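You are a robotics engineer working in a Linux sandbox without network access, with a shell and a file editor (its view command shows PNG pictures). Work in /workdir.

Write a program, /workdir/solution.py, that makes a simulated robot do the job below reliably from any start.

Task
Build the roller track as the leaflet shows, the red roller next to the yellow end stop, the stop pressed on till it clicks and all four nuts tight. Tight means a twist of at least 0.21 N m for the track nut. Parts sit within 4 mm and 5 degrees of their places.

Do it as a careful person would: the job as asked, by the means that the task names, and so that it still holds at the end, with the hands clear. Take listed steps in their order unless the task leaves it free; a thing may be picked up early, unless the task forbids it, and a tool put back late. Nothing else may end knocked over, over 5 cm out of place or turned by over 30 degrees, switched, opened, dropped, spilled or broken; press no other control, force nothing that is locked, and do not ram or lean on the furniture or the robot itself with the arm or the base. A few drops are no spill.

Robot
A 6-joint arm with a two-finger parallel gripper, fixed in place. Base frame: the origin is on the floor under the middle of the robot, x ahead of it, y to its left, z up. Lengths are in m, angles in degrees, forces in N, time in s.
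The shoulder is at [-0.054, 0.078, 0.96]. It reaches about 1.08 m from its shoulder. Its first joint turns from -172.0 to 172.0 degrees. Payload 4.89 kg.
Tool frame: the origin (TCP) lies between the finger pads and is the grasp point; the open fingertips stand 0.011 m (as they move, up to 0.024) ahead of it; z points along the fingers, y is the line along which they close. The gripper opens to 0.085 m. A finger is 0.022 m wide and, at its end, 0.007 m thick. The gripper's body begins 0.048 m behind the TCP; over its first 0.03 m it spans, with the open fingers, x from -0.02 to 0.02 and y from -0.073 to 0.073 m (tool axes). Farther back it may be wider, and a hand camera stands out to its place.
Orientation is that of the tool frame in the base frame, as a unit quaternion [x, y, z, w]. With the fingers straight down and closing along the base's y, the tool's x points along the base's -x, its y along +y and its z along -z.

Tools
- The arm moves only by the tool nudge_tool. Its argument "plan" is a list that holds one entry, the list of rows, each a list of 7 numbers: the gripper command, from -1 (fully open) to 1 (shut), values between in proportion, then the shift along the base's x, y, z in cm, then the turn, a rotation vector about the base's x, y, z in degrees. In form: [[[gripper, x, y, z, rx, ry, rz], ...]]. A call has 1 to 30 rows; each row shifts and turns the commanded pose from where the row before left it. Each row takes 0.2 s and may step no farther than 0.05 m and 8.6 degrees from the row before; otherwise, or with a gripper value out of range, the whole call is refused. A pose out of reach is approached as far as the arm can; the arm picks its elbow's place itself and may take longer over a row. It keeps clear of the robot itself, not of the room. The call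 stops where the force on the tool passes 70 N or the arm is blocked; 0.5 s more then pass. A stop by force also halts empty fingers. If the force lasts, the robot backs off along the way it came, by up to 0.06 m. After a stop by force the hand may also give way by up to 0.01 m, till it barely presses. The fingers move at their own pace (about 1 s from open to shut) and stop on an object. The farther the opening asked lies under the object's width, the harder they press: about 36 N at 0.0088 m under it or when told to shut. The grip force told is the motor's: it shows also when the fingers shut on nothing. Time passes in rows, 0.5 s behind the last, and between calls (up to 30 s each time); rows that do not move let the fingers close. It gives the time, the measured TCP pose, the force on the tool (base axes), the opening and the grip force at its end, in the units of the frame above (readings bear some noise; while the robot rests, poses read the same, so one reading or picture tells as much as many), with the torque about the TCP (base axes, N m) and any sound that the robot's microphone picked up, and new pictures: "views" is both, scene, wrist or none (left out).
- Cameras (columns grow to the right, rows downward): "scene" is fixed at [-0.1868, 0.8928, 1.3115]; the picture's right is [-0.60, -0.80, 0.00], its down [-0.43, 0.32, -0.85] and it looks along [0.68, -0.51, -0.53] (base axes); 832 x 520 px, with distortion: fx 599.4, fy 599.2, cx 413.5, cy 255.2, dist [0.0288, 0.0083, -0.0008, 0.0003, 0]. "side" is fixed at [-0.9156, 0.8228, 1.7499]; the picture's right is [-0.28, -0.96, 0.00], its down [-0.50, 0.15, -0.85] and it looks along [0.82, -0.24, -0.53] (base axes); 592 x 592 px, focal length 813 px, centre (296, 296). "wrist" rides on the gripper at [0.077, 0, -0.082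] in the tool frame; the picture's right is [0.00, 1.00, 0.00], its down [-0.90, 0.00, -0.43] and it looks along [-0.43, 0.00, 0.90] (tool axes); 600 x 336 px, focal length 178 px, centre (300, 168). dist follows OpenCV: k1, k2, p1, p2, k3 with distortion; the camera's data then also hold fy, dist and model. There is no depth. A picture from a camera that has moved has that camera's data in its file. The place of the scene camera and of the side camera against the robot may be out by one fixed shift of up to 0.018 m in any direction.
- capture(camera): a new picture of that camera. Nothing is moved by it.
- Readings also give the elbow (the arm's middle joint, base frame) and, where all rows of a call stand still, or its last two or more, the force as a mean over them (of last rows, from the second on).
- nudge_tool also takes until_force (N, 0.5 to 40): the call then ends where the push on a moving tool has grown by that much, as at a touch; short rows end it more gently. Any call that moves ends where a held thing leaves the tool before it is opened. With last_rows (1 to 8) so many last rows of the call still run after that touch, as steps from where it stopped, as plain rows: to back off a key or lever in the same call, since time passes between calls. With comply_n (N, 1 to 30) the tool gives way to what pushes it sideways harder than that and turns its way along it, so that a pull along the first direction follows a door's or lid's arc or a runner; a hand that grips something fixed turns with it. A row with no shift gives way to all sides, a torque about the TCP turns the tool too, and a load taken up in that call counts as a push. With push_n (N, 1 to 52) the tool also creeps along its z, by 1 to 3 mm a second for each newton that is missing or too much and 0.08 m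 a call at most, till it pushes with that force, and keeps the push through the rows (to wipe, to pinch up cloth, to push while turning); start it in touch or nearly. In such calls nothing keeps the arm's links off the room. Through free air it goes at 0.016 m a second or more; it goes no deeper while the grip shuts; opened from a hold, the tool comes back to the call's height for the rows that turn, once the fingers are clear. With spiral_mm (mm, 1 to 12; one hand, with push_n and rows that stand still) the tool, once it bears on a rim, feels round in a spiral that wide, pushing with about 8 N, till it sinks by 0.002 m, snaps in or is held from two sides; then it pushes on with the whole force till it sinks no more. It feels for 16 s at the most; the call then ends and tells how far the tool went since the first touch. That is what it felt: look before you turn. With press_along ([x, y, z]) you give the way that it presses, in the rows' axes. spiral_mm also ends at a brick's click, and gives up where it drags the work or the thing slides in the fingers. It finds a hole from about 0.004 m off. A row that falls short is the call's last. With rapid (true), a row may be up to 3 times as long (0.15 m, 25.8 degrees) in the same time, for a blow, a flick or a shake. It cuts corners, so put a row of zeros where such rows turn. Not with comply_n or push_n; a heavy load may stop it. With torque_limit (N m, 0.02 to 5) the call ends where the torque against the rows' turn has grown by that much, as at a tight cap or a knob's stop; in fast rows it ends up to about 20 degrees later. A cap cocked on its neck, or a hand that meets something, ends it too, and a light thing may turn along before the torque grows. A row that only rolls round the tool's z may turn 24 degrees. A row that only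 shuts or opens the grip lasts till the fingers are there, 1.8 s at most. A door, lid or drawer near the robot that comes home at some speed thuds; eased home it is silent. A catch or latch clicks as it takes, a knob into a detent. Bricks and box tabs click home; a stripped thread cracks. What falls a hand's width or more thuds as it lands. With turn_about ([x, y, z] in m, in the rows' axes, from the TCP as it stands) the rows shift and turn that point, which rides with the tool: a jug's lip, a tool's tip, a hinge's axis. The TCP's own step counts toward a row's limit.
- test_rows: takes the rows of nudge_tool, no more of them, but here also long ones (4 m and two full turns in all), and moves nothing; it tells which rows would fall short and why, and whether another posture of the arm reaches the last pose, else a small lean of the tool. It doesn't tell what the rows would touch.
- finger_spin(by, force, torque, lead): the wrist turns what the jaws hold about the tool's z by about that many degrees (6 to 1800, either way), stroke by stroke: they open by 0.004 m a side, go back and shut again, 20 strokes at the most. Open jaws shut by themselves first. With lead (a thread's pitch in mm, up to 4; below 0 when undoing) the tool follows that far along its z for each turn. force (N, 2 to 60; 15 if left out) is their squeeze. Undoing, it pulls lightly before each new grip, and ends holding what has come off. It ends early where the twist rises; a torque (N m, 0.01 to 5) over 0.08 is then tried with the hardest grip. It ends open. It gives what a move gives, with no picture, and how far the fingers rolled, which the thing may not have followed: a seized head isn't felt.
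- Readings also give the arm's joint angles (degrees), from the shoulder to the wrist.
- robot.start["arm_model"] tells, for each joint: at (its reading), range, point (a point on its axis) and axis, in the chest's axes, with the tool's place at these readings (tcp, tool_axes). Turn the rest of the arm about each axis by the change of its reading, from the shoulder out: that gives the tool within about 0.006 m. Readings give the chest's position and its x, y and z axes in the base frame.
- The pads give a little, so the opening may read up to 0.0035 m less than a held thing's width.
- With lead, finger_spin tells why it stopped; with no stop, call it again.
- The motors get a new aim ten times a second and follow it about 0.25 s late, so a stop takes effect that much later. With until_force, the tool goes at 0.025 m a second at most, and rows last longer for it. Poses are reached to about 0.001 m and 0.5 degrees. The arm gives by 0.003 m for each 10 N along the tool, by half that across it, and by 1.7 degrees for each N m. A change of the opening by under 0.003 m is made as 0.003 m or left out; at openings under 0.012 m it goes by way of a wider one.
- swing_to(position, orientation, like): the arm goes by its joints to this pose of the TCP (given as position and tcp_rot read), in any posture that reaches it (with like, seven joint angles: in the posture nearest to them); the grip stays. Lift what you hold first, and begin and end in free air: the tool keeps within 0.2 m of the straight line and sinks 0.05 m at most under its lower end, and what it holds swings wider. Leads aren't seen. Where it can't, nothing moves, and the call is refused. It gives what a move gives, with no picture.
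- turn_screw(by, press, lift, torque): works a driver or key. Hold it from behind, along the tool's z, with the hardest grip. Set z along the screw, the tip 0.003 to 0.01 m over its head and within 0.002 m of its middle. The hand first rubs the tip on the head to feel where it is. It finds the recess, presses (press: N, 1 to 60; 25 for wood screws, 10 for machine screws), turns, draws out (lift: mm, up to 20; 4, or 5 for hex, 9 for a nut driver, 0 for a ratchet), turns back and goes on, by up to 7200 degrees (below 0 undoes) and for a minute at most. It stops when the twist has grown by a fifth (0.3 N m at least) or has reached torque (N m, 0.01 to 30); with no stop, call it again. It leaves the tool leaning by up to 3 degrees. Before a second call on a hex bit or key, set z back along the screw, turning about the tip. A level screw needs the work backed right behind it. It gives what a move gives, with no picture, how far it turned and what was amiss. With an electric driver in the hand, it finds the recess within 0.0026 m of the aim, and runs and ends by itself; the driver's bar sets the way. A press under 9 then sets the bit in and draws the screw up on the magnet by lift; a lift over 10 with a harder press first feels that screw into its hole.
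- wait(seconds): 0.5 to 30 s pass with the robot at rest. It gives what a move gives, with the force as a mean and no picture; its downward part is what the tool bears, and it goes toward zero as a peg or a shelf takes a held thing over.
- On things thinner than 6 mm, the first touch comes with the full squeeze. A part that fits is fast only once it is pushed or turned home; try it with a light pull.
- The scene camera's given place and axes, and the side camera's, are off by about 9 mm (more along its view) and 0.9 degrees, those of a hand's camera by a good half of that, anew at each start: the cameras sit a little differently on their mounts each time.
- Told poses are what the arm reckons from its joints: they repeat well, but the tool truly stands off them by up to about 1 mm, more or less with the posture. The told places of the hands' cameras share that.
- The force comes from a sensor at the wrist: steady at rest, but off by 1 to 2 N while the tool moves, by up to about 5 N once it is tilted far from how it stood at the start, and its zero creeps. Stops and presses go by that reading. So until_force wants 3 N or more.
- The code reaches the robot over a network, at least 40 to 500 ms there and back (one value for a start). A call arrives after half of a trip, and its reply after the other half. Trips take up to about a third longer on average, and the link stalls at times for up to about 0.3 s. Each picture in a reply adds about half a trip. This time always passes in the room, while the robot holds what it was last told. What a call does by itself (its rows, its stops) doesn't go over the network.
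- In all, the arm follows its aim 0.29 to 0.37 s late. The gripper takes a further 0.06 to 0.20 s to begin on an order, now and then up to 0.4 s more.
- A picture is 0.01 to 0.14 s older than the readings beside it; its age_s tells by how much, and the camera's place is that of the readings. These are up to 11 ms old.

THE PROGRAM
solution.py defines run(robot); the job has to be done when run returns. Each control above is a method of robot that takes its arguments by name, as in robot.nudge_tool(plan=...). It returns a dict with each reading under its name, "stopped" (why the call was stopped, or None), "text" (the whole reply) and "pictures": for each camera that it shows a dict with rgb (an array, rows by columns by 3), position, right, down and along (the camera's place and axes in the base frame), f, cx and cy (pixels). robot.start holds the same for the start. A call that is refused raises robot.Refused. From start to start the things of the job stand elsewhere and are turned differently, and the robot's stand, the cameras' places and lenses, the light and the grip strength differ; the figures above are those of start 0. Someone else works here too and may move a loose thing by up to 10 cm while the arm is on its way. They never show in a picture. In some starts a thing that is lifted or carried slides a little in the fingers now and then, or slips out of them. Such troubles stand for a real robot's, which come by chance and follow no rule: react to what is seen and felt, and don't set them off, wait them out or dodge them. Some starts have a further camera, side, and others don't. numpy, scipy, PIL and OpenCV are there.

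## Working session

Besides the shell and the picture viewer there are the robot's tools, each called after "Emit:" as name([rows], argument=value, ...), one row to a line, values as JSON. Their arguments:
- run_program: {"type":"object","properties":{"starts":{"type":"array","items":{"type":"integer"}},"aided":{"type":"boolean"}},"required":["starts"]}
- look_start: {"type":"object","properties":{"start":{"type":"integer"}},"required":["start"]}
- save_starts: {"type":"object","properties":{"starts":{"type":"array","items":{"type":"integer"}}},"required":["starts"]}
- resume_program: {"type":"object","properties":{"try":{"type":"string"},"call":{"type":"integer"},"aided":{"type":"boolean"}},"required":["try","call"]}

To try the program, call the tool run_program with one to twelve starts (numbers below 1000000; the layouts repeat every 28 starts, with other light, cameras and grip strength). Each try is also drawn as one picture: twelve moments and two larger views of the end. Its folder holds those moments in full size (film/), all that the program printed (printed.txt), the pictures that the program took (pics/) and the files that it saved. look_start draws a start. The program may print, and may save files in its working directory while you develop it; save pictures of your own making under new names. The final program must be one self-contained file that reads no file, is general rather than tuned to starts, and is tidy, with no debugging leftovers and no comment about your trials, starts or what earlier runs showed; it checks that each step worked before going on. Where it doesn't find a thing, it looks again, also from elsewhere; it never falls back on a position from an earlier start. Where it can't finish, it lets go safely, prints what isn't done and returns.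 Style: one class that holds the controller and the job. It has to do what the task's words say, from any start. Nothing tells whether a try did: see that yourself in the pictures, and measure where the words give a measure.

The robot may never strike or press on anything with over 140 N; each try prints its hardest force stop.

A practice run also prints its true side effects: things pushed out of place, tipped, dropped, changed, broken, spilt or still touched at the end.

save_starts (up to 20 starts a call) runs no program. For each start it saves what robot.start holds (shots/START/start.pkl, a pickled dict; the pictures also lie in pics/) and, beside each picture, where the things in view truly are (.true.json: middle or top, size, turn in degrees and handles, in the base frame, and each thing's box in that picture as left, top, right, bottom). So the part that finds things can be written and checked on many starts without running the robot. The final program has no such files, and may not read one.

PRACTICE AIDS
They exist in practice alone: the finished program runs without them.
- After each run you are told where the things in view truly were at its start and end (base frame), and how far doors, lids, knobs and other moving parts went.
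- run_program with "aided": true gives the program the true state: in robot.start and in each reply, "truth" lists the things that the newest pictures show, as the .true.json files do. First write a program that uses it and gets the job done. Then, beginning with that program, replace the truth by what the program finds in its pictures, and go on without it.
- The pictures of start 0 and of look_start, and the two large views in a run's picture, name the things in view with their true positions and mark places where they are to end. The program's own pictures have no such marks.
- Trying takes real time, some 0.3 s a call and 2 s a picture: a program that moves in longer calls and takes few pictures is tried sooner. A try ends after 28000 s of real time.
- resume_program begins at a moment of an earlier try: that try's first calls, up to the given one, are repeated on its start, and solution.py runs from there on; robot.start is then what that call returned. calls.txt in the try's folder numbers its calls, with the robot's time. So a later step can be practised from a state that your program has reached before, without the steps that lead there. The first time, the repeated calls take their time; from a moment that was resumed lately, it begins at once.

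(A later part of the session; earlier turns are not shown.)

```bash
cd /workdir && cat dev/ed.py && cat dev/s4.py && cat dev/s1.py && cat dev/s2.py && cat final.sh
```

```text
def sub(f,a,b,n=1):
    s=open(f).read(); assert s.count(a)==n,(f,a,s.count(a)); open(f,'w').write(s.replace(a,b))
def between(f,a,b,new):
    s=open(f).read(); i=s.index(a); k=s.index(b,i) if b else len(s); open(f,'w').write(s[:i]+new+s[k:])
A,B,C,D,T='src/a_model.py','src/b_vision.py','src/c_arm.py','src/d_job.py','dev/tail.py'
exec(open('/workdir/dev/rec.py').read())
r='042_start287'
j=job(open('/workdir/dev/s287.pkl','rb').read())
for n in (288,297,306,315,323,332,341,349,358,366,375,384):
    v=load(r,n,j.mount,j.gain,36); print(n,show(inv(j.table)@v.tool))
pts,room=j.room; L=apply(inv(j.table),pts[room>0]); print('front',[round(L[abs(L[:,0]-x)<8,1].min()) for x in range(-500,501,100)])
t=load(r,288,j.mount,j.gain,36).tool
SETS=([14,16,17,19,20],[67,68,70,71,72],[85,86,87,88,90],[290,291,293,294,295],[299,300,301,302,304])
ims=[]
for ns in SETS:
    views=[load(r,n,j.mount,j.gain,12) for n in ns]
    for off in (-43,43):
        p=pose([*(t[:2,3]+off*t[:2,0]/norm(t[:2,0])),j.table[2,3]+15],bearing(t[:3,0]))
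        q,p=fit_resting(views,'bar',p,j.assembly())
        f=register(views,[('bar',p)],p,(.3,.3,.3,.1,.1,.1),j.assembly())
        print(ns,off,round(q,2),show(inv(j.table)@p),np.round(f.marks,2),[(round(judge(e,f.motion@p),2),round(norm(e.inward.mean(0)),2)) for e in getattr(f,"outlines",[])],j.may_lie('bar',p))
print('true parts')
for k,p in j.loose:
    f=register(views,[(k,p)],p,(.3,.3,.3,.1,.1,.1),j.assembly()); print(k,[(round(float(judge(e,f.motion@p)),2),round(float(norm(e.inward.mean(0))),2)) for e in f.outlines])
exec(open('/workdir/dev/rec.py').read())
r='041_start253'
j=calib(r); j.built=[("bed",np.eye(4))]; j.loose=[]; j.bumps=[]; j.held=None; j.table_end=None
j.links=SimpleNamespace(shoulder=np.array([0,0,960.]))
j.table=j.front()
def stock(ns):
    views=[load(r,n,j.mount,j.gain,12) for n in ns]
    xs=[apply(inv(j.table),v.camera[:3,3])[0] for v in views]; step=200 if xs[-1]>xs[0] else -200
    frames=[j.table@pose(((i-2)*step,-60,0)) for i in range(5)]
    t=time.time(); j.take_stock(views,frames,()); print(ns,round(time.time()-t))
    for k,p in j.loose:
        if k=='rail': print('  ',k,show(p),round(register(views,[(k,p)],p,(.3,.3,.3,.1,.1,.1),[o for o in j.others() if o[1] is not p]).quality,2))
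    return views
stock([14,16,17,19,20])
pickle.dump(vars(j),open('/workdir/dev/s253.pkl','wb'))
V=stock([29,30,32,33,35])
rails=[o for o in j.loose if o[0]=='rail']
ims=[draw(v,rails,(),2) for v in V[:3]]+[draw(load(r,38,j.mount,j.gain,36),rails,(),2)]
sheet(ims,2,'/workdir/v/a.png')
stock([40,41,43,44,45]); stock([53,55,56,57,58]); stock([64,65,66,68,69]); stock([76,77,78,80,81])
import sys
which=sys.argv[1]; sys.argv=sys.argv[:1]
txt=open('/workdir/dev/sv.py').read().split("if __name__")[0]
off=open('/workdir/dev/off.py').read().replace("/workdir/src/","/workdir/"+which+"/")
exec(off); exec(txt.replace("exec(open('/workdir/dev/off.py').read())",""))
import cv2; cv2.setNumThreads(1)
n=0; t00=time.time()
for f in sorted(glob.glob('/workdir/runs/*/surv.pkl'))[::-1]:
    d=f[:-9]
    for s in pickle.load(open(f,'rb')):
        try:
            j=job(s['state'])
            if sum(k in('rail','bar') for k,_ in j.built)>=4: continue
            replay(d,s); n+=1
        except Exception as e: print(d[-12:],s['n'],'skip',repr(e)[:60],flush=True)
        if n>=110: break
    if n>=110: break
print(n,'surveys',round(time.time()-t00))
cd /workdir; cat src/a_model.py src/b_vision.py src/c_arm.py src/d_job.py > solution.py; python -m py_compile solution.py && wc -l solution.py && md5sum solution.py
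```

```bash
cd /workdir && sed -n 1,400p src/d_job.py
```

```text
    # ---- What lies where ----

    def assembly(self):
        return [(kind, self.bed @ place) for kind, place in self.built]

    def in_hand(self):
        return [(self.held.kind, self.tool @ self.held.grip)] if self.held else []

    def others(self, part=None):
        """All that is known to lie about, but for one loose part."""
        return self.assembly() + [other for other in self.loose if other is not part]

    def obstacles(self, part=None):
        return self.others(part) + [("pin", self.bed @ pin) for pin in PINS] + self.bumps

    def missing(self, kind):
        return HANDLING[kind].count - sum(name == kind for name, _ in self.others())

    def loose_parts(self, kind):
        parts = [part for part in self.loose if part[0] == kind]
        if not parts:
            raise RuntimeError(f"no loose {kind} is in sight")
        return parts

    def track(self, views, wide=(15, 15, 1, 0.05, 0.05, 6), fresh=()):
        """Update the bed's pose from pictures. Rollers roll in their slots and only hide things."""
        bed = levelled(self.bed, self.table[2, 3])
        firm = [(kind, bed @ place) for kind, place in self.built if "roller" not in kind]
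        others = [part for part in self.assembly() if "roller" in part[0]]
        others += [*fresh, *self.in_hand(), *self.loose, *(("pin", bed @ pin) for pin in PINS)]
        others += [("axle", place) for kind, place in others if "roller" in kind]
        fit = best_fit(views, firm, bed, [(2, 2, 0.5, 0.05, 0.05, 0.7), wide], others)
        place = fit.motion @ bed
        if fit.quality < (0.38 if norm((place - bed)[:3, 3]) > 3 else 0.3):
            raise RuntimeError("the track is not where it was seen")
        self.bed = levelled(place, place[2, 3])
        if len(self.built) in (2, 3):
            self.gauge(views, others)

    def gauge(self, views, others):
        """Rails have play on their studs: measure the plate by itself, and each rail against it."""
        parts = self.assembly()
        fits = [register(views, [part], part[1], (1.5, 1.5, 0.1, 0.02, 0.02, 0.5),
                         others + [other for other in parts if other is not part])
                for part in parts]
        if fits[0].quality > 0.5:
            place = fits[0].motion @ self.bed
            self.bed = levelled(place, place[2, 3])
            for index, ((kind, place), fit) in enumerate(zip(parts, fits)):
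                if index and fit.quality > 0.5:
                    self.built[index] = kind, levelled(inv(self.bed) @ fit.motion @ place, 23)

    def on_table(self, points):
        """Which points lie over the table. At its back, where the leaflet stands, they have to be
        next to bare table."""
        aside, behind, _ = np.moveaxis(apply(inv(self.table), points), -1, 0)
        bare = KDTree(self.room[0][self.room[1] > 6, :2])
        near = bare.query(points[..., :2], distance_upper_bound=32)[0] < np.inf
        return (abs(aside) < self.table_end - 12) & (behind > -310) & (behind < 125 + 65 * near)

    def survey(self, seats=()):
        """Look over the whole table for the track, the loose parts and the room between them;
        and again from nearer and from aside if a part is missing. It may also have dropped into
        one of the given seats."""
        self.rise(150)
        self.opening, self.surveys = 12, self.surveys + 1
        views, frames = [], []
        for step, stagger, turn, distance in ((200, 0, 0, 420),
                                              (150, 90, 20 + 15 * (self.surveys % 4), 290)):
            if apply(inv(self.table), self.tool[:3, 3])[0] > 0:
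                step = -step
            for index in range(5):
                pitch, side = ((-22, 1), (5, -1))[(index + self.surveys) % 2]
                frames.append(self.table @ pose(((index - 2) * step, -60 - side * stagger, 0)))
                heading = bearing(self.table[:3, 1]) + side * turn
                views.append(self.look(self.viewpoint(frames[-1][:3, 3], heading, pitch, distance)))
            self.take_stock(views, frames, seats)
            if not any(map(self.missing, HANDLING)):
                break
        if self.missing("nut"):
            self.hunt(views)

    def seek_track(self, views):
        """Search widely for the track: about its last place, then to either side of that."""
        last = self.bed
        for shift in (0, -160, 160):
            self.bed = shifted(last, shift * self.table[:3, 0])
            with suppress(RuntimeError):
                self.track(views, (110, 110, 1, 0.05, 0.05, 30))
                return
        self.bed = last

    def take_stock(self, views, frames, seats):
        self.room = bare_table(views, self.table)
        if self.table_end is None:
            self.table, self.table_end = table_frame(*self.room, self.table)
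        self.seek_track(views[1:4])
        known, self.loose = self.loose, []
        for part in known + [(kind, self.bed @ seat) for kind, seat in seats]:
            others = self.assembly() + [other for other in known
                                        if norm((other[1] - part[1])[:3, 3]) > 10]
            self.accept(part[0], [fit_resting(views, *part, others)], 0.6)
        for fallen, kind in product((False, True), HANDLING):
            if not self.missing(kind) or (fallen and kind == "nut"):
                continue
            rests = SHAPES[kind].rests[:None if fallen or kind == "stop" else 1]
            finds, others = [], self.others()
            for rest in rests:
                found = [(*guess, view.camera[:3, 3]) for view, frame in zip(views, frames)
                         for guess in guesses(view, kind, rest, frame, others, self.on_table)]
                for _, place, eye in distinct(kind, found)[:5 + self.missing(kind)]:
                    if fallen:
                        finds.append(fit_fallen(views, kind, place, eye, others))
                    elif not clashes(kind, place, others):
                        finds.append(fit_resting(views, kind, place, others))
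            self.accept(kind, finds, 0.45 if fallen else 0.58)

    def hunt(self, views):
        """Look closely at the places to which a missing nut may have tumbled."""
        others = self.others()
        finds = [fit_tumbled(views, point, others)
                 for point in nut_spots(views, self.table, others, self.on_table)]
        on_plate = [fit_tumbled(views, apply(self.bed, (x, y, 22)), others)
                    for x, y in product((-138, 138), range(-60, 61, 20))]
        finds += [find for find in on_plate if find[1][2, 2] < 0.4]
        finds = [(quality, place) for quality, place in finds
                 if quality > 0.25 and self.may_lie("nut", pose(place[:3, 3]))]
        for _, place in distinct("nut", finds)[:6]:
            if self.missing("nut"):
                point = place[:3, 3]
                self.rise(150)
                close = [self.look(self.viewpoint(point, self.outward(point) + turn, pitch, 200))
                         for turn, pitch in ((-50, -15), (0, 15), (50, -15))]
                self.accept("nut", [fit_tumbled(close, point, self.others())], 0.53)

    def may_lie(self, kind, place):
        """Whether a part can be at a pose: over the table and clear of all that is known."""
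        lowest = apply(place, SHAPES[kind].edges[:, :3])[:, 2].min() - self.table[2, 3]
        return (lowest > -6 and self.on_table(place[:3, 3])
                and not clashes(kind, place, self.others()))

    def accept(self, kind, finds, least):
        """Count the best finds of a kind as loose parts, as far as such parts are missing. A find
        ranks lower for each close look that has shown nothing at its place."""
        def doubt(find):
            return sum(0.15 for blank in self.blanks if gap(find[1][None, :3, 3], [blank]) < 15)

        for quality, place in sorted(finds, key=lambda find: doubt(find) - find[0]):
            if quality > least and self.missing(kind) and self.may_lie(kind, place):
                self.loose.append((kind, place))

    def sight(self, part, view):
        """Update a loose part's pose from a close picture. Tells how far it was off."""
        kind, place = part
        tumbled = kind == "nut" and place[2, 2] < 0.99
        tilt = 8 if tumbled else 0.2
        spread = 9, 9, 1, tilt, tilt, tilt if kind == "nut" else 600 / SHAPES[kind].size[0]
        fit = register([view], [part], pose(place[:3, 3]), spread, self.others(part))
        if fit.quality < (0.33 if tumbled else 0.45):
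            self.loose = [other for other in self.loose if other is not part]
            self.blanks.append(part)
            raise RuntimeError(f"the {kind} is not where it was seen")
        off = norm(bulk(kind, fit.motion @ place) - bulk(*part), axis=1).max()
        place[:] = unrolled(kind, fit.motion @ place)
        return off

    def lies_flat(self, part):
        """Whether a part rests on the table on one of its faces."""
        frame, size = footing(*part)
        return frame[2, 2] > 0.975 and frame[2, 3] - size[2] / 2 < self.table[2, 3] + 4

    def sits_at(self, part, seat, slack):
        """Whether both ends of a part are over their places in a seat, within the slack."""
        kind, place = part
        end = SHAPES[kind].size / 2 * X * (kind != "nut")
        local = inv(self.bed @ seat) @ place
        miss = abs(local[:3, 3]) + abs(abs(local[:3, :3] @ end) - end)
        return norm(miss[:2]) < 5 and miss[2] < slack and local[2, 2] > 0.9

    def check_hold(self, view):
        """Measure how the held part lies between the fingers. Tells whether that could be seen."""
        kind = self.held.kind
        place = self.tool @ centred(kind, self.held.grip)
        frame = self.tool @ DOWN @ pose(-fingertip(self.width) * Z)
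        firm = 4 if kind == "nut" else 1
        spreads = [(slide, aside, slide / firm, 0.05, turn / firm, 0.2)
                   for slide, aside, turn in ((0.6, 0.4, 0.3), (12, 1.3, 12), (30, 1.3, 35))]
        fit = best_fit([view], [(kind, place)], frame, spreads[:2], self.assembly())
        if fit.quality < 0.4:
            fit = best_fit([view], [(kind, place)], frame, spreads, self.assembly())
        if fit.quality > 0.33:
            self.held.grip = inv(self.tool) @ fit.motion @ place
        return fit.quality > 0.33

    def verify_hold(self, view):
        """Measure the hold. A part that hangs so that it can't be measured is lifted clear."""
        if not self.check_hold(view) and self.held.kind != "nut":
            self.move(self.within_reach(shifted(self.aim, 60 * Z)))
            raise RuntimeError(f"the {self.held.kind} hangs askew in the fingers")

    # ---- Taking and carrying ----

    def crowding(self, tool, opening, obstacles):
        """A cost for a tool pose: high where it is out of reach, where the gripper comes near
        things, and where the wrist does or stands out over the table's ends."""
        if not (self.reaches(tool) and self.reaches(shifted(tool, 60 * Z), 2)):
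            return np.inf
        points, joints = apply(tool, gripper_points(opening)), self.wrist_joints(tool)[0]
        near = [part for part in obstacles if gap(tool[None, :3, 3], [part]) < 200]
        _, behind, height = apply(inv(self.table), points).T
        leaflet = (135 + 0.5 * height - behind).min()
        clear = min(gap(points, near), height.min() + 3)
        aside, _, level = apply(inv(self.table), joints).T
        wrist = min(gap(joints, obstacles), level.min(), self.table_end - abs(aside).max()) - 70
        return (2 * max(0, 3 - clear) + 10 * max(0, -clear)
                + 0.1 * max(0, -leaflet) + 0.5 * max(0, -wrist))

    def grasp_for(self, part, flip=False):
        """The best way to take a part: its cost, the tool pose, the opening and the width to grip.
        A grasp for a flip comes in aslant, from the side that is to come up."""
        kind, place = part
        handling, obstacles = HANDLING[kind], self.obstacles(part)
        frame, (length, width, tall) = footing(kind, place)
        yaws, plays, options = (0, 180), (18, 12, 8) if width > 40 else (12, 8), []
        if kind == "nut" and (not flip or place[2, 2] < -0.7):
            frame = pose(place[:3, 3], bearing(place[:3, 2]))
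            yaws = range(0, 360, 20) if abs(place[2, 2]) > 0.9 else (0, 180, 15, 195, -15, 165)
            tall, plays = 16, plays if self.lies_flat(part) else (18, 12, 8)
        outlying = 0.3 * max(0, abs(apply(inv(self.table), place[:3, 3])[0]) - 330)
        if flip and kind == "rail":
            frame, yaws = frame @ pose(yaw=bearing(place[:3, 2] @ frame[:3, :3])), (0,)
            width, plays, options = 34, (2,), [(outlying, (11.5, 0, 0), FLIP)]
        elif flip:
            if abs(place[2, 0]) > 0.7:
                yaws = (bearing(place[:3, 2] @ frame[:3, :3]),)
            point = max(length / 2 - 26, -4), 0, max(tall / 2 - 24, 11 - tall / 2)
            options = [(outlying, point, FLIP)]
        else:
            floor = self.table[2, 3] + (0.5 if tall < 10 else 4)
            for depth, back, lean in product(handling.depths, handling.offsets, range(0, 29, 7)):
                lowest = floor + 11 * np.sin(np.radians(lean))
                cost = (0.3 * lean + 4.5 * handling.offsets.index(back)
                        + 0.4 * (handling.depths[0] - depth))
                options.append((cost, (-back, 0, tall / 2 - depth, lowest), -lean))
        best = np.inf, None, None
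        for yaw, (cost, point, pitch), play in product(yaws, options, plays):
            tool = frame @ pose(yaw=yaw) @ hand(point[:3], 0, pitch)
            lift = max(0, point[3] - tool[2, 3]) if len(point) > 3 else 0
            tool = shifted(tool, lift * Z) @ pose(-fingertip(width) * Z)
            cost += 0.01 * abs(self.posture(tool)[2]) + 0.15 * (18 - play) + 0.5 * lift
            if cost < best[0]:
                cost += self.crowding(tool, width + play, obstacles)
                best = min(best, (cost, tool, min(width + play, 85)), key=lambda grasp: grasp[0])
        return (*best, width)

    def travel(self, goal, verify=False):
        """Go to a pose from above, so high that all clears however the hand tips on the way. A
        long part is turned over the table's front, where nothing tall stands; if asked, its hold
        is verified before it swings."""
        tops = [bulk(*part)[:, 2].max() for part in self.others()]
        body = gripper_points(self.opening)
        if self.held:
            body = np.vstack([body, bulk(self.held.kind, self.held.grip)])
        hangs = [-(body @ place[2, :3]).min() for place in [self.tool, *self.line_to(goal, 42)]]
        level = max(self.table[2, 3] + STUD_TOP, *tops) + 18 + max(35, *hangs)
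        self.rise(level - self.table[2, 3])
        above = shifted(goal, max(0, (self.aim[2, 3] if self.held else level) - goal[2, 3]) * Z)
        if self.held and SHAPES[self.held.kind].size[0] > 100:
            self.move(self.drawn_back(self.aim))
            if verify and self.held.kind in ("rail", "bar"):
                self.verify_hold(self.look())
            self.move(self.drawn_back(above))
        self.move(self.within_reach(above))

    def drawn_back(self, tool):
        behind = apply(inv(self.table), (tool @ self.held.grip)[:3, 3])[1] + 30
        return self.within_reach(shifted(tool, -max(0, behind) * self.table[:3, 1]))

    def draw_out(self, part):
        """Slide a part that is hemmed in toward bare table, with the shut fingertips on its top."""
        kind, place = part
        top = place[:3, 3] + footing(kind, place)[1][2] / 2 * Z

        def roughness(way):
            return sum(self.overhang(kind, shifted(place, share * way), part)
                       for share in (0.2, 0.4, 0.7, 1)) - 20 * self.on_table(top + 2 * way)

        way = min((45 * toward(angle) for angle in range(0, 360, 15)), key=roughness)
        tool = min((hand(top + fingertip(0) * Z, heading) for heading in range(0, 360, 20)),
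                   key=lambda tool: abs(self.posture(tool)[2]) / 100 + sum(
                       self.crowding(shifted(tool, share * way), 0, self.obstacles(part))
                       for share in (0, 0.5, 1)))
        self.travel(shifted(tool, 45 * Z))
        self.touch(top)
        self.send(self.line_to(shifted(self.aim, way), 4), push_n=10)
        self.aim = self.tool

    def take(self, part, flip=False):
        """Pick a loose part up, looking at it closely first."""
        kind, place = part
        askew, off = kind == "nut" and not self.lies_flat(part), np.inf
        for turn in range(4):
            cost, tool, opening, width = self.grasp_for(part, flip)
            if cost > 60 or sum(gap(bulk(*part), [bump]) < 20 for bump in self.bumps) > 3:
                self.bumps = []
                if not self.on_track(part):
                    self.draw_out(part)
                raise RuntimeError(f"the gripper can't get at the {kind}")
            top = bulk(*part)[:, 2].max() - apply(tool, fingertip(width) * Z)[2]
            self.opening = opening
            above = hand(tool[:3, 3], bearing(tool[:3, 1]) - 90) if flip else tool
            above = self.within_reach(shifted(above, (top + 45) * Z))
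            if off < (5 if askew else 1.5) and norm(turn_between(self.aim, above)) < 25:
                break
            if not turn or norm(turn_between(self.aim, above)) > 10:
                self.travel(above)
            off = self.sight(part, self.look(above))
        if flip:
            self.move(shifted(tool, (top + 45) * Z))
        self.move(shifted(tool, (top + 12) * Z))
        if self.feel(tool, 13 if flip else 6, 6):
            if self.tool[2, 3] - tool[2, 3] > 3.5:
                tips = apply(self.tool, [(0, side * (opening / 2 + 3.5), fingertip(opening))
                                         for side in (-1, 1)])
                self.bumps += [("pin", pose(tip - 30 * Z)) for tip in tips]
                raise RuntimeError(f"something is in the way to the {kind}")
            self.move(shifted(self.aim, 0.7 * Z))
        self.grip(0)
        if not (13 < self.width < 35 if askew else abs(self.width - width) < 2.5):
            raise RuntimeError(f"the fingers did not shut on the {kind}")
        self.loose, self.bumps = [other for other in self.loose if other is not part], []
        grip = inv(self.tool) @ (pose(place[:3, 3]) if askew else place)
        self.held = SimpleNamespace(kind=kind, grip=centred(kind, grip), askew=askew,
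                                    opening=opening, width=13 if askew else self.width - 4)
        self.held.home = self.tool @ self.held.grip
        self.move(shifted(self.aim, 25 * Z))

    def nearest(self, kind):
        """The loose part of a kind that is best to take next; one on the track comes first."""
        def cost(part):
            return (min(self.grasp_for(part)[0], 100) + 0.05 * gap(bulk(*part), [("bed", self.bed)])
                    - 50 * self.on_track(part))

        return min(self.loose_parts(kind), key=cost)

    def on_track(self, part):
        points = apply(inv(self.bed), bulk(*part))
        return bool(((abs(points[:, :2]) < (155, 100)).all(1) & (points[:, 2] > 7)).any())

    def let_go(self):
        """Open the fingers and draw them off the part."""
        opening, self.held = self.held.opening, None
        self.grip(opening)
        self.move(shifted(self.aim, -25 * self.aim[:3, 2]))

    def free_spots(self, avoid):
        """Places on the table's front half with room for the held part and for the hand, each
        with a cost. A long part fits few of them, so more are given."""
        points, room = self.room
        size = norm(SHAPES[self.held.kind].size)
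        need = min(size / 2 + 20, 70)
        local = apply(inv(self.table), points)
        reach = norm((points - self.links.shoulder)[:, :2], axis=1)
        keep = (room > need / 2) & (local[:, 1] < -20) & (reach > 400) & (reach < 850)
        points, room = points[keep], room[keep]
        if not len(points):
            raise RuntimeError(f"there is no room to put the {self.held.kind} down")
        track = distances(points, [("bed", self.bed), *avoid])
        room = np.min([room, track - 15, distances(points, self.loose)], axis=0)
        costs = (0.02 * norm(points - self.tool[:3, 3], axis=1) - np.minimum(room, need)
                 - 0.3 * np.minimum(track, 2 * need)) / 3
        spots = []
        while len(spots) < 4 + size / 8 and costs.min() < np.inf:
            spots.append((costs.min(), points[costs.argmin()]))
            costs[norm(points - spots[-1][1], axis=1) < 35] = np.inf
        return spots

    def set_aside(self, flip=False, avoid=()):
        """Set the held part on a free spot of the table, tipped by a quarter turn if asked, and
        so that it can be tipped further if it has to be."""
        kind, held = self.held.kind, self.held
        tool = inv(footing(kind, held.home)[0]) @ held.home @ inv(held.grip)
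        lean = np.degrees(np.arcsin(tool[2, 0]))
        best = np.inf, held.home
        for (cost, spot), turn in product(self.free_spots(avoid), range(-135, 136, 15)):
            place = squared(hand(spot, self.outward(spot) + turn, lean - 90 * flip) @ held.grip, Z)
            place[:3, 3] = spot + footing(kind, place)[1][2] / 2 * Z
            cost += 0.01 * abs(turn) + self.overhang(kind, place)
            if cost < best[0]:
                cost += self.crowding(place @ inv(held.grip), held.opening, self.obstacles())
            if cost < best[0] and place[2, 2] < 0.7:
                tipping = [self.grasp_for((kind, place @ pose(roll=roll)), True)[0]
                           for roll in ((0, 180) if kind == "stop" else (0,))]
                cost += sum(effort if effort < 10 else 40 for effort in tipping)
            best = min(best, (cost, place), key=lambda option: option[0])
        part = self.put_down(best[1])
        if held.askew:
            self.loose.pop()
            self.survey()
```

```bash
cd /workdir && sed -n 400,760p src/d_job.py
```

```text
            self.survey()
            return self.nearest(kind)
        return part

    def overhang(self, kind, place, part=None):
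        """A cost for a place on the table: high where a part would not lie on bare table."""
        points, room = self.room
        body = bulk(kind, place)
        under = distances(points + (place[2, 3] - self.table[2, 3]) * Z, [(kind, place)]) < 10
        return (room[under] < 1).sum() + max(0, 15 - gap(body, self.others(part)))

    def put_down(self, place):
        """Lower the held part to a pose till it rests, and let go."""
        kind, held = self.held.kind, self.held
        tool = place @ inv(held.grip)
        self.travel(shifted(tool, 30 * Z))
        self.move(shifted(tool, 16 * Z))
        self.feel(shifted(tool, -60 * Z), 4, 3)
        part = kind, unrolled(kind, self.tool @ held.grip)
        part[1][2, 3] = place[2, 3]
        self.let_go()
        self.loose.append(part)
        return part

    # ---- Turning parts upright ----

    def find_holes(self, part):
        """Look at one narrow face of the stop, and turn its frame so that the holes lie at -z."""
        place, outward = part[1], self.outward(part[1][:3, 3])
        if (2 * Z - toward(outward)) @ place[:3, 2] > 0:
            place[:] = place @ pose(roll=180)
        if abs(place[2, 2]) > 0.7:
            goal = self.viewpoint(place[:3, 3], outward, 0, 230)
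        else:
            goal = self.viewpoint(place[:3, 3], bearing(place[:3, 2]), -35, 210)
        self.travel(goal)
        view = self.look(goal)
        self.sight(part, view)
        spots = [(x, 0, -31) for x in (-PEG_Y, PEG_Y, -10, 0, 10)]
        levels = rgb_at(view, apply(place, spots))[:, 0]
        if levels[:2].mean() > 0.7 * levels[2:].mean():
            place[:] = place @ pose(roll=180)

    def upright(self, kind):
        """A loose part of a kind that lies the right way up; it is tipped over till it does."""
        part = self.nearest(kind)
        for _ in range(8):
            flat, place = self.lies_flat(part), part[1]
            if kind == "stop" and flat and abs(place[2, 1]) < 0.7:
                self.find_holes(part)
            if place[2, 2] > 0.7 and (flat or kind not in ("nut", "stop")):
                return part
            flip = flat and self.grasp_for(part, True)[0] < 12
            self.take(part, flip)
            part = self.set_aside(flip)
        raise RuntimeError(f"the {kind} could not be turned upright")

    # ---- Building in ----

    def hand_over(self, point, heading):
        """The upright tool pose at a point, along a heading or against it, as suits the arm."""
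        return min((hand(point, heading + turn) for turn in (0, 180)),
                   key=lambda place: abs(self.posture(place)[2]))

    def tool_for(self, seat, height):
        """The tool pose that has the held part a height over a seat on the bed."""
        return shifted(self.bed @ seat, height * Z) @ inv(self.held.grip)

    def end_heights(self, seat):
        """How high the held part's ends are over their seat."""
        half = SHAPES[self.held.kind].size[0] * 0.45 * X
        return apply(inv(self.bed @ seat) @ self.tool @ self.held.grip, [half, -half])[:, 2]

    def hover(self, seat, height):
        """Hold the part over its seat, measuring both in one picture."""
        view = self.look(self.tool_for(seat, height))
        self.verify_hold(view)
        self.track([view])

    def insert(self, seat):
        """Bring the held part to a seat and lower it in."""
        kind = self.held.kind
        entry = HANDLING[kind].entry
        seat = min((seat @ pose(yaw=yaw) for yaw in ((0,) if kind == "nut" else (0, 180))),
                   key=lambda seat: abs(self.posture(self.tool_for(seat, 0))[2])
                   + 500 * (not self.reaches(self.tool_for(seat, 60), 2)))
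        self.travel(self.tool_for(seat, entry + 30), verify=True)
        self.hover(seat, entry + 30)
        for x, y in ((0, 0), (0, 0), (1, 1), (-1, -1)):
            self.hover(seat, entry + 6)
            aim = seat @ pose((x, y, 0))
            self.settle(self.tool_for(aim, entry + 4))
            if self.lower(aim):
                return
            self.wiggle(0.8, entry + 6 - min(*self.end_heights(seat), entry))
        raise RuntimeError(f"the {kind} does not go in")

    def lower(self, seat):
        """Lower the held part from just over the track. Tells whether it got down to its seat."""
        handling = HANDLING[self.held.kind]

        def down_to(height, force=4):
            sink = max(0, self.end_heights(seat).mean() - height)
            self.feel(shifted(self.aim, -sink * Z), force, 3)

        def is_under(height):
            self.check_hold(self.look())
            return self.end_heights(seat).max() < max(height, handling.slack)

        if self.held.kind == "nut":
            down_to(6)
            if self.end_heights(seat).mean() > handling.slack:
                self.send([self.aim], 2, push_n=5, spiral_mm=5, press_along=[0, 0, -1])
                self.aim = self.tool
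            return self.end_heights(seat).mean() < handling.slack + 1
        for height in handling.catches:
            down_to(height - 2)
            for size in (1, 1.8):
                self.wiggle(size)
                down_to(self.end_heights(seat).mean() - 5)
                if is_under(height - 3):
                    break
            else:
                return False
        for _ in range(2):
            down_to(-3, 6)
            if is_under(0):
                return True
        return False

    def bed_in(self, seat):
        """Feel that both ends of a bar are down; rub one that is not over the stud's shoulder."""
        for x in (-112, 112):
            for size in (1.2, 1.6, 2, 2.4, 0):
                height = self.touch(apply(self.bed @ seat, (x, 0, 3)))
                if height < 3 or not size:
                    break
                self.wiggle(size)
            if abs(height) > 3:
                raise RuntimeError("the bar does not lie on its rail")

    def tighten(self, seat, tips):
        """Run the nut between the fingertips down its stud, stroke by stroke, and pull it tight."""
        outward, width = self.outward(tips), SHAPES["nut"].size[1]

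        def at(turn):
            return hand(tips + fingertip(width) * Z, outward + turn)

        def turn_to(end, opening, **options):
            """Work the fingers, then turn the hand. Tells whether it got to the end."""
            start = wrap(bearing(-self.aim[:3, 0]) - outward)
            turns = np.linspace(start, end, int(abs(end - start) / 24.5) + 2)[1:]
            self.opening = opening
            if self.send([self.aim, *map(at, turns)], rapid=True, **options):
                return True
            self.aim = self.tool
            return False

        self.grip(38)
        self.move(at(wrap(bearing(-self.aim[:3, 0]) - outward)))
        for _ in range(10):
            tips[2] = max(tips[2] - 2, self.bed[2, 3] + 47)
            turn_to(120, 38)
            free = turn_to(-120, 0, torque_limit=0.2)
            if abs(self.width - width) > 1.5:
                raise RuntimeError("the nut is not on its stud")
            if not free:
                break
        tips[2] = self.bed[2, 3] + 47
        for torque in (0.36, 0.36, 0.36, 0.32, 0.28):
            turn_to(0, 38)
            self.read(self.robot.finger_spin(by=90, torque=torque, lead=1))
            self.aim = self.tool
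            if "torque asked" in (self.reply["stopped"] or ""):
                break
        else:
            raise RuntimeError("the nut did not get tight")
        if self.touch(apply(self.bed @ seat, 8 * Z)) > 3.5:
            raise RuntimeError("the nut is not all the way down")

    def press(self, seat):
        """Press the stop down with the shut fingertips till it clicks."""
        if not -3 < self.touch(apply(self.bed @ seat, 31 * Z)) < HANDLING["stop"].slack:
            raise RuntimeError("the stop is not on its pegs")
        while not self.clicked:
            sunk = (self.tool - self.aim)[2, 3]
            if self.force[2] > 56 or sunk > 30 or not self.send([shifted(self.aim, -2 * Z)], 2):
                self.aim = self.tool
                raise RuntimeError("the stop did not click")

    def confirm(self, kind, seat):
        """See from above that a rail or roller sits in its seat."""
        view = self.look(self.within_reach(shifted(self.aim, 65 * Z)))
        self.track([view], fresh=[(kind, self.bed @ seat)])
        place = self.bed @ seat
        fit = best_fit([view], [(kind, place)], place,
                       [(1, 1, 1, 0.2, 0.2, 0.3), (5, 5, 20, 1, 5, 2)], self.assembly())
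        if fit.quality < 0.35 or not self.sits_at((kind, fit.motion @ place), seat, 4.5):
            raise RuntimeError(f"the {kind} does not sit right")

    # ---- Making room ----

    def plan_pull(self):
        """The shift that brings the far studs within reach of the upright tool and meets the
        fewest things; the beds along its way; and the small things that are in that way."""
        def suffices(pull):
            return all(self.reaches(hand(stud + pull, self.outward(stud)), 14 if pull.any() else 8)
                       for stud in apply(self.bed, [(x, y, 130) for x, y in STUDS]))

        def in_the_way(part, beds):
            now = gap(bulk(*part), [("bed", self.bed)])
            return gap(bulk(*part), beds) < min(now - 4, 16 if part[0] == "nut" else 26)

        plans = []
        for angle in range(-30, 31, 10):
            way, length = toward(bearing(self.front()[:3, 1]) + 180 + angle), 0
            while not suffices(length * way):
                length += 4
            beds = [("bed", shifted(self.bed, share * length * way)) for share in (0.3, 0.6, 1)]
            blockers = [part for part in self.loose if in_the_way(part, beds)]
            small = [part for part in blockers if part[0] in ("nut", "stop")]
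            cost = 20 * len(blockers) - 19 * len(small) + length / 50 + abs(angle) / 60
            plans.append((cost, length * way, beds, small))
        return min(plans, key=lambda plan: plan[0])[1:]

    def make_room(self, kind):
        """Take other parts off the track. While it is bare but for its rails, and the arm can't
        reach all studs, clear the way and pull it nearer."""
        def cost(part):
            return self.grasp_for(part)[0] - 5 * (part[0] == "stop")

        for _ in range(12):
            only_rails = len(self.built) in (2, 3)
            pull, beds, blockers = self.plan_pull() if only_rails else (0 * Z, [], [])
            blockers += [part for part in self.loose
                         if self.on_track(part) and (part[0] != kind or pull.any())]
            if blockers:
                self.take(min(blockers, key=cost))
                self.set_aside(avoid=beds)
            elif pull.any():
                self.pull_bed(pull)
            else:
                return
        raise RuntimeError("the bed could not be drawn within reach")

    def pull_bed(self, pull):
        def grasp(height):
            rail = self.bed @ self.built[1][1]
            point = apply(rail, (height - 3 + fingertip(20)) * Z)
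            return self.hand_over(point, bearing(rail[:3, 0]))

        self.opening = 36
        self.travel(grasp(70))
        self.track([self.look(grasp(70))])
        self.move(grasp(28))
        if self.feel(grasp(0), 6, 6):
            raise RuntimeError("something is in the way to the rail")
        self.grip(0)
        before = self.tool
        self.send(self.line_to(shifted(self.aim, pull), 7), 1)
        self.aim = self.tool
        self.bed = shifted(self.bed, (self.tool - before)[:3, 3] * (1, 1, 0))
        self.grip(36)
        self.track([self.look(shifted(self.aim, 100 * Z))])

    # ---- The job ----

    def steps(self):
        """The leaflet's steps, each as the kind of part and its seat."""
        far = np.sign(self.bed[:3, 1] @ self.table[:3, 1]) * STUD_Y
        return [
            *(("rail", pose((0, y, 23))) for y in (-far, far)),
            *(("roller", pose((x, 0, 32), 90)) for x in SLOTS[:-1]),
            ("red roller", pose((SLOTS[-1], 0, 32), 90)),
            *(("bar", pose((0, y, 41))) for y in (far, -far)),
            *(("nut", pose((*stud, 52), bearing(stud))) for stud in STUDS),
            ("stop", pose((PEG_X, 0, 39), 90))]

    def fit(self, kind, seat):
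        """Build one part in. After a mishap it may lie in its seat already."""
        rest = [part for part in self.loose
                if part[0] != kind or not self.sits_at(part, seat, HANDLING[kind].slack)]
        if len(rest) < len(self.loose):
            self.loose, self.opening = rest, 40
            place = self.bed @ seat
            above = self.hand_over(apply(place, (SHAPES[kind].size[2] / 2 + 40) * Z),
                                   bearing(place[:3, 0]))
            self.travel(above)
            self.track([self.look(above)], fresh=[(kind, place)])
            tips = apply(self.bed @ seat, Z)
        else:
            self.make_room(kind)
            self.take(self.upright(kind))
            self.insert(seat)
            tips = apply(self.tool @ self.held.grip, -3 * Z)
            if kind != "nut":
                self.let_go()
            self.held = None
        if kind == "bar":
            self.bed_in(seat)
        elif kind == "nut":
            self.tighten(seat, tips)
        elif kind == "stop":
            self.press(seat)
        else:
            self.confirm(kind, seat)
        self.built.append((kind, seat))

    def free_the_hand(self):
        """Put back what is held, or else open the fingers off whatever is between them."""
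        if self.held:
            self.put_down(self.held.home)
        elif self.opening < self.width - 3:
            self.grip(self.width + 10)

    def attempt(self, kind, seat):
        """Fit a part, looking over the table afresh after each mishap."""
        for tries in range(TRIES):
            try:
                if tries or not self.surveys:
                    self.free_the_hand()
                    self.survey([(kind, seat)])
                return self.fit(kind, seat)
            except self.mishaps as trouble:
                print(f"Fitting a {kind}: {trouble}.")
        raise RuntimeError(f"a {kind} could not be fitted")

    def withdraw(self):
        """Let go of what is held, if need be right below the hand, and lift the hand clear."""
        with suppress(*self.mishaps):
            self.free_the_hand()
        with suppress(*self.mishaps):
            if self.held:
                self.feel(shifted(self.aim, -300 * Z))
                self.let_go()
        with suppress(*self.mishaps):
            if self.table is not None:
                self.rise(200)

    def build(self):
        """Do the whole job, or as much of it as can be done."""
        try:
            self.find_bed()
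            self.calibrate()
            for kind, seat in self.steps():
                self.attempt(kind, seat)
        except self.mishaps as trouble:
            left = {kind: handling.count - sum(name == kind for name, _ in self.built)
                    for kind, handling in HANDLING.items()}
            print(f"Not done, as {trouble}. Still to be fitted:",
                  ", ".join(f"{count} x {kind}" for kind, count in left.items() if count))
        finally:
            self.withdraw()


def run(robot):
    RollerTrack(robot).build()
```

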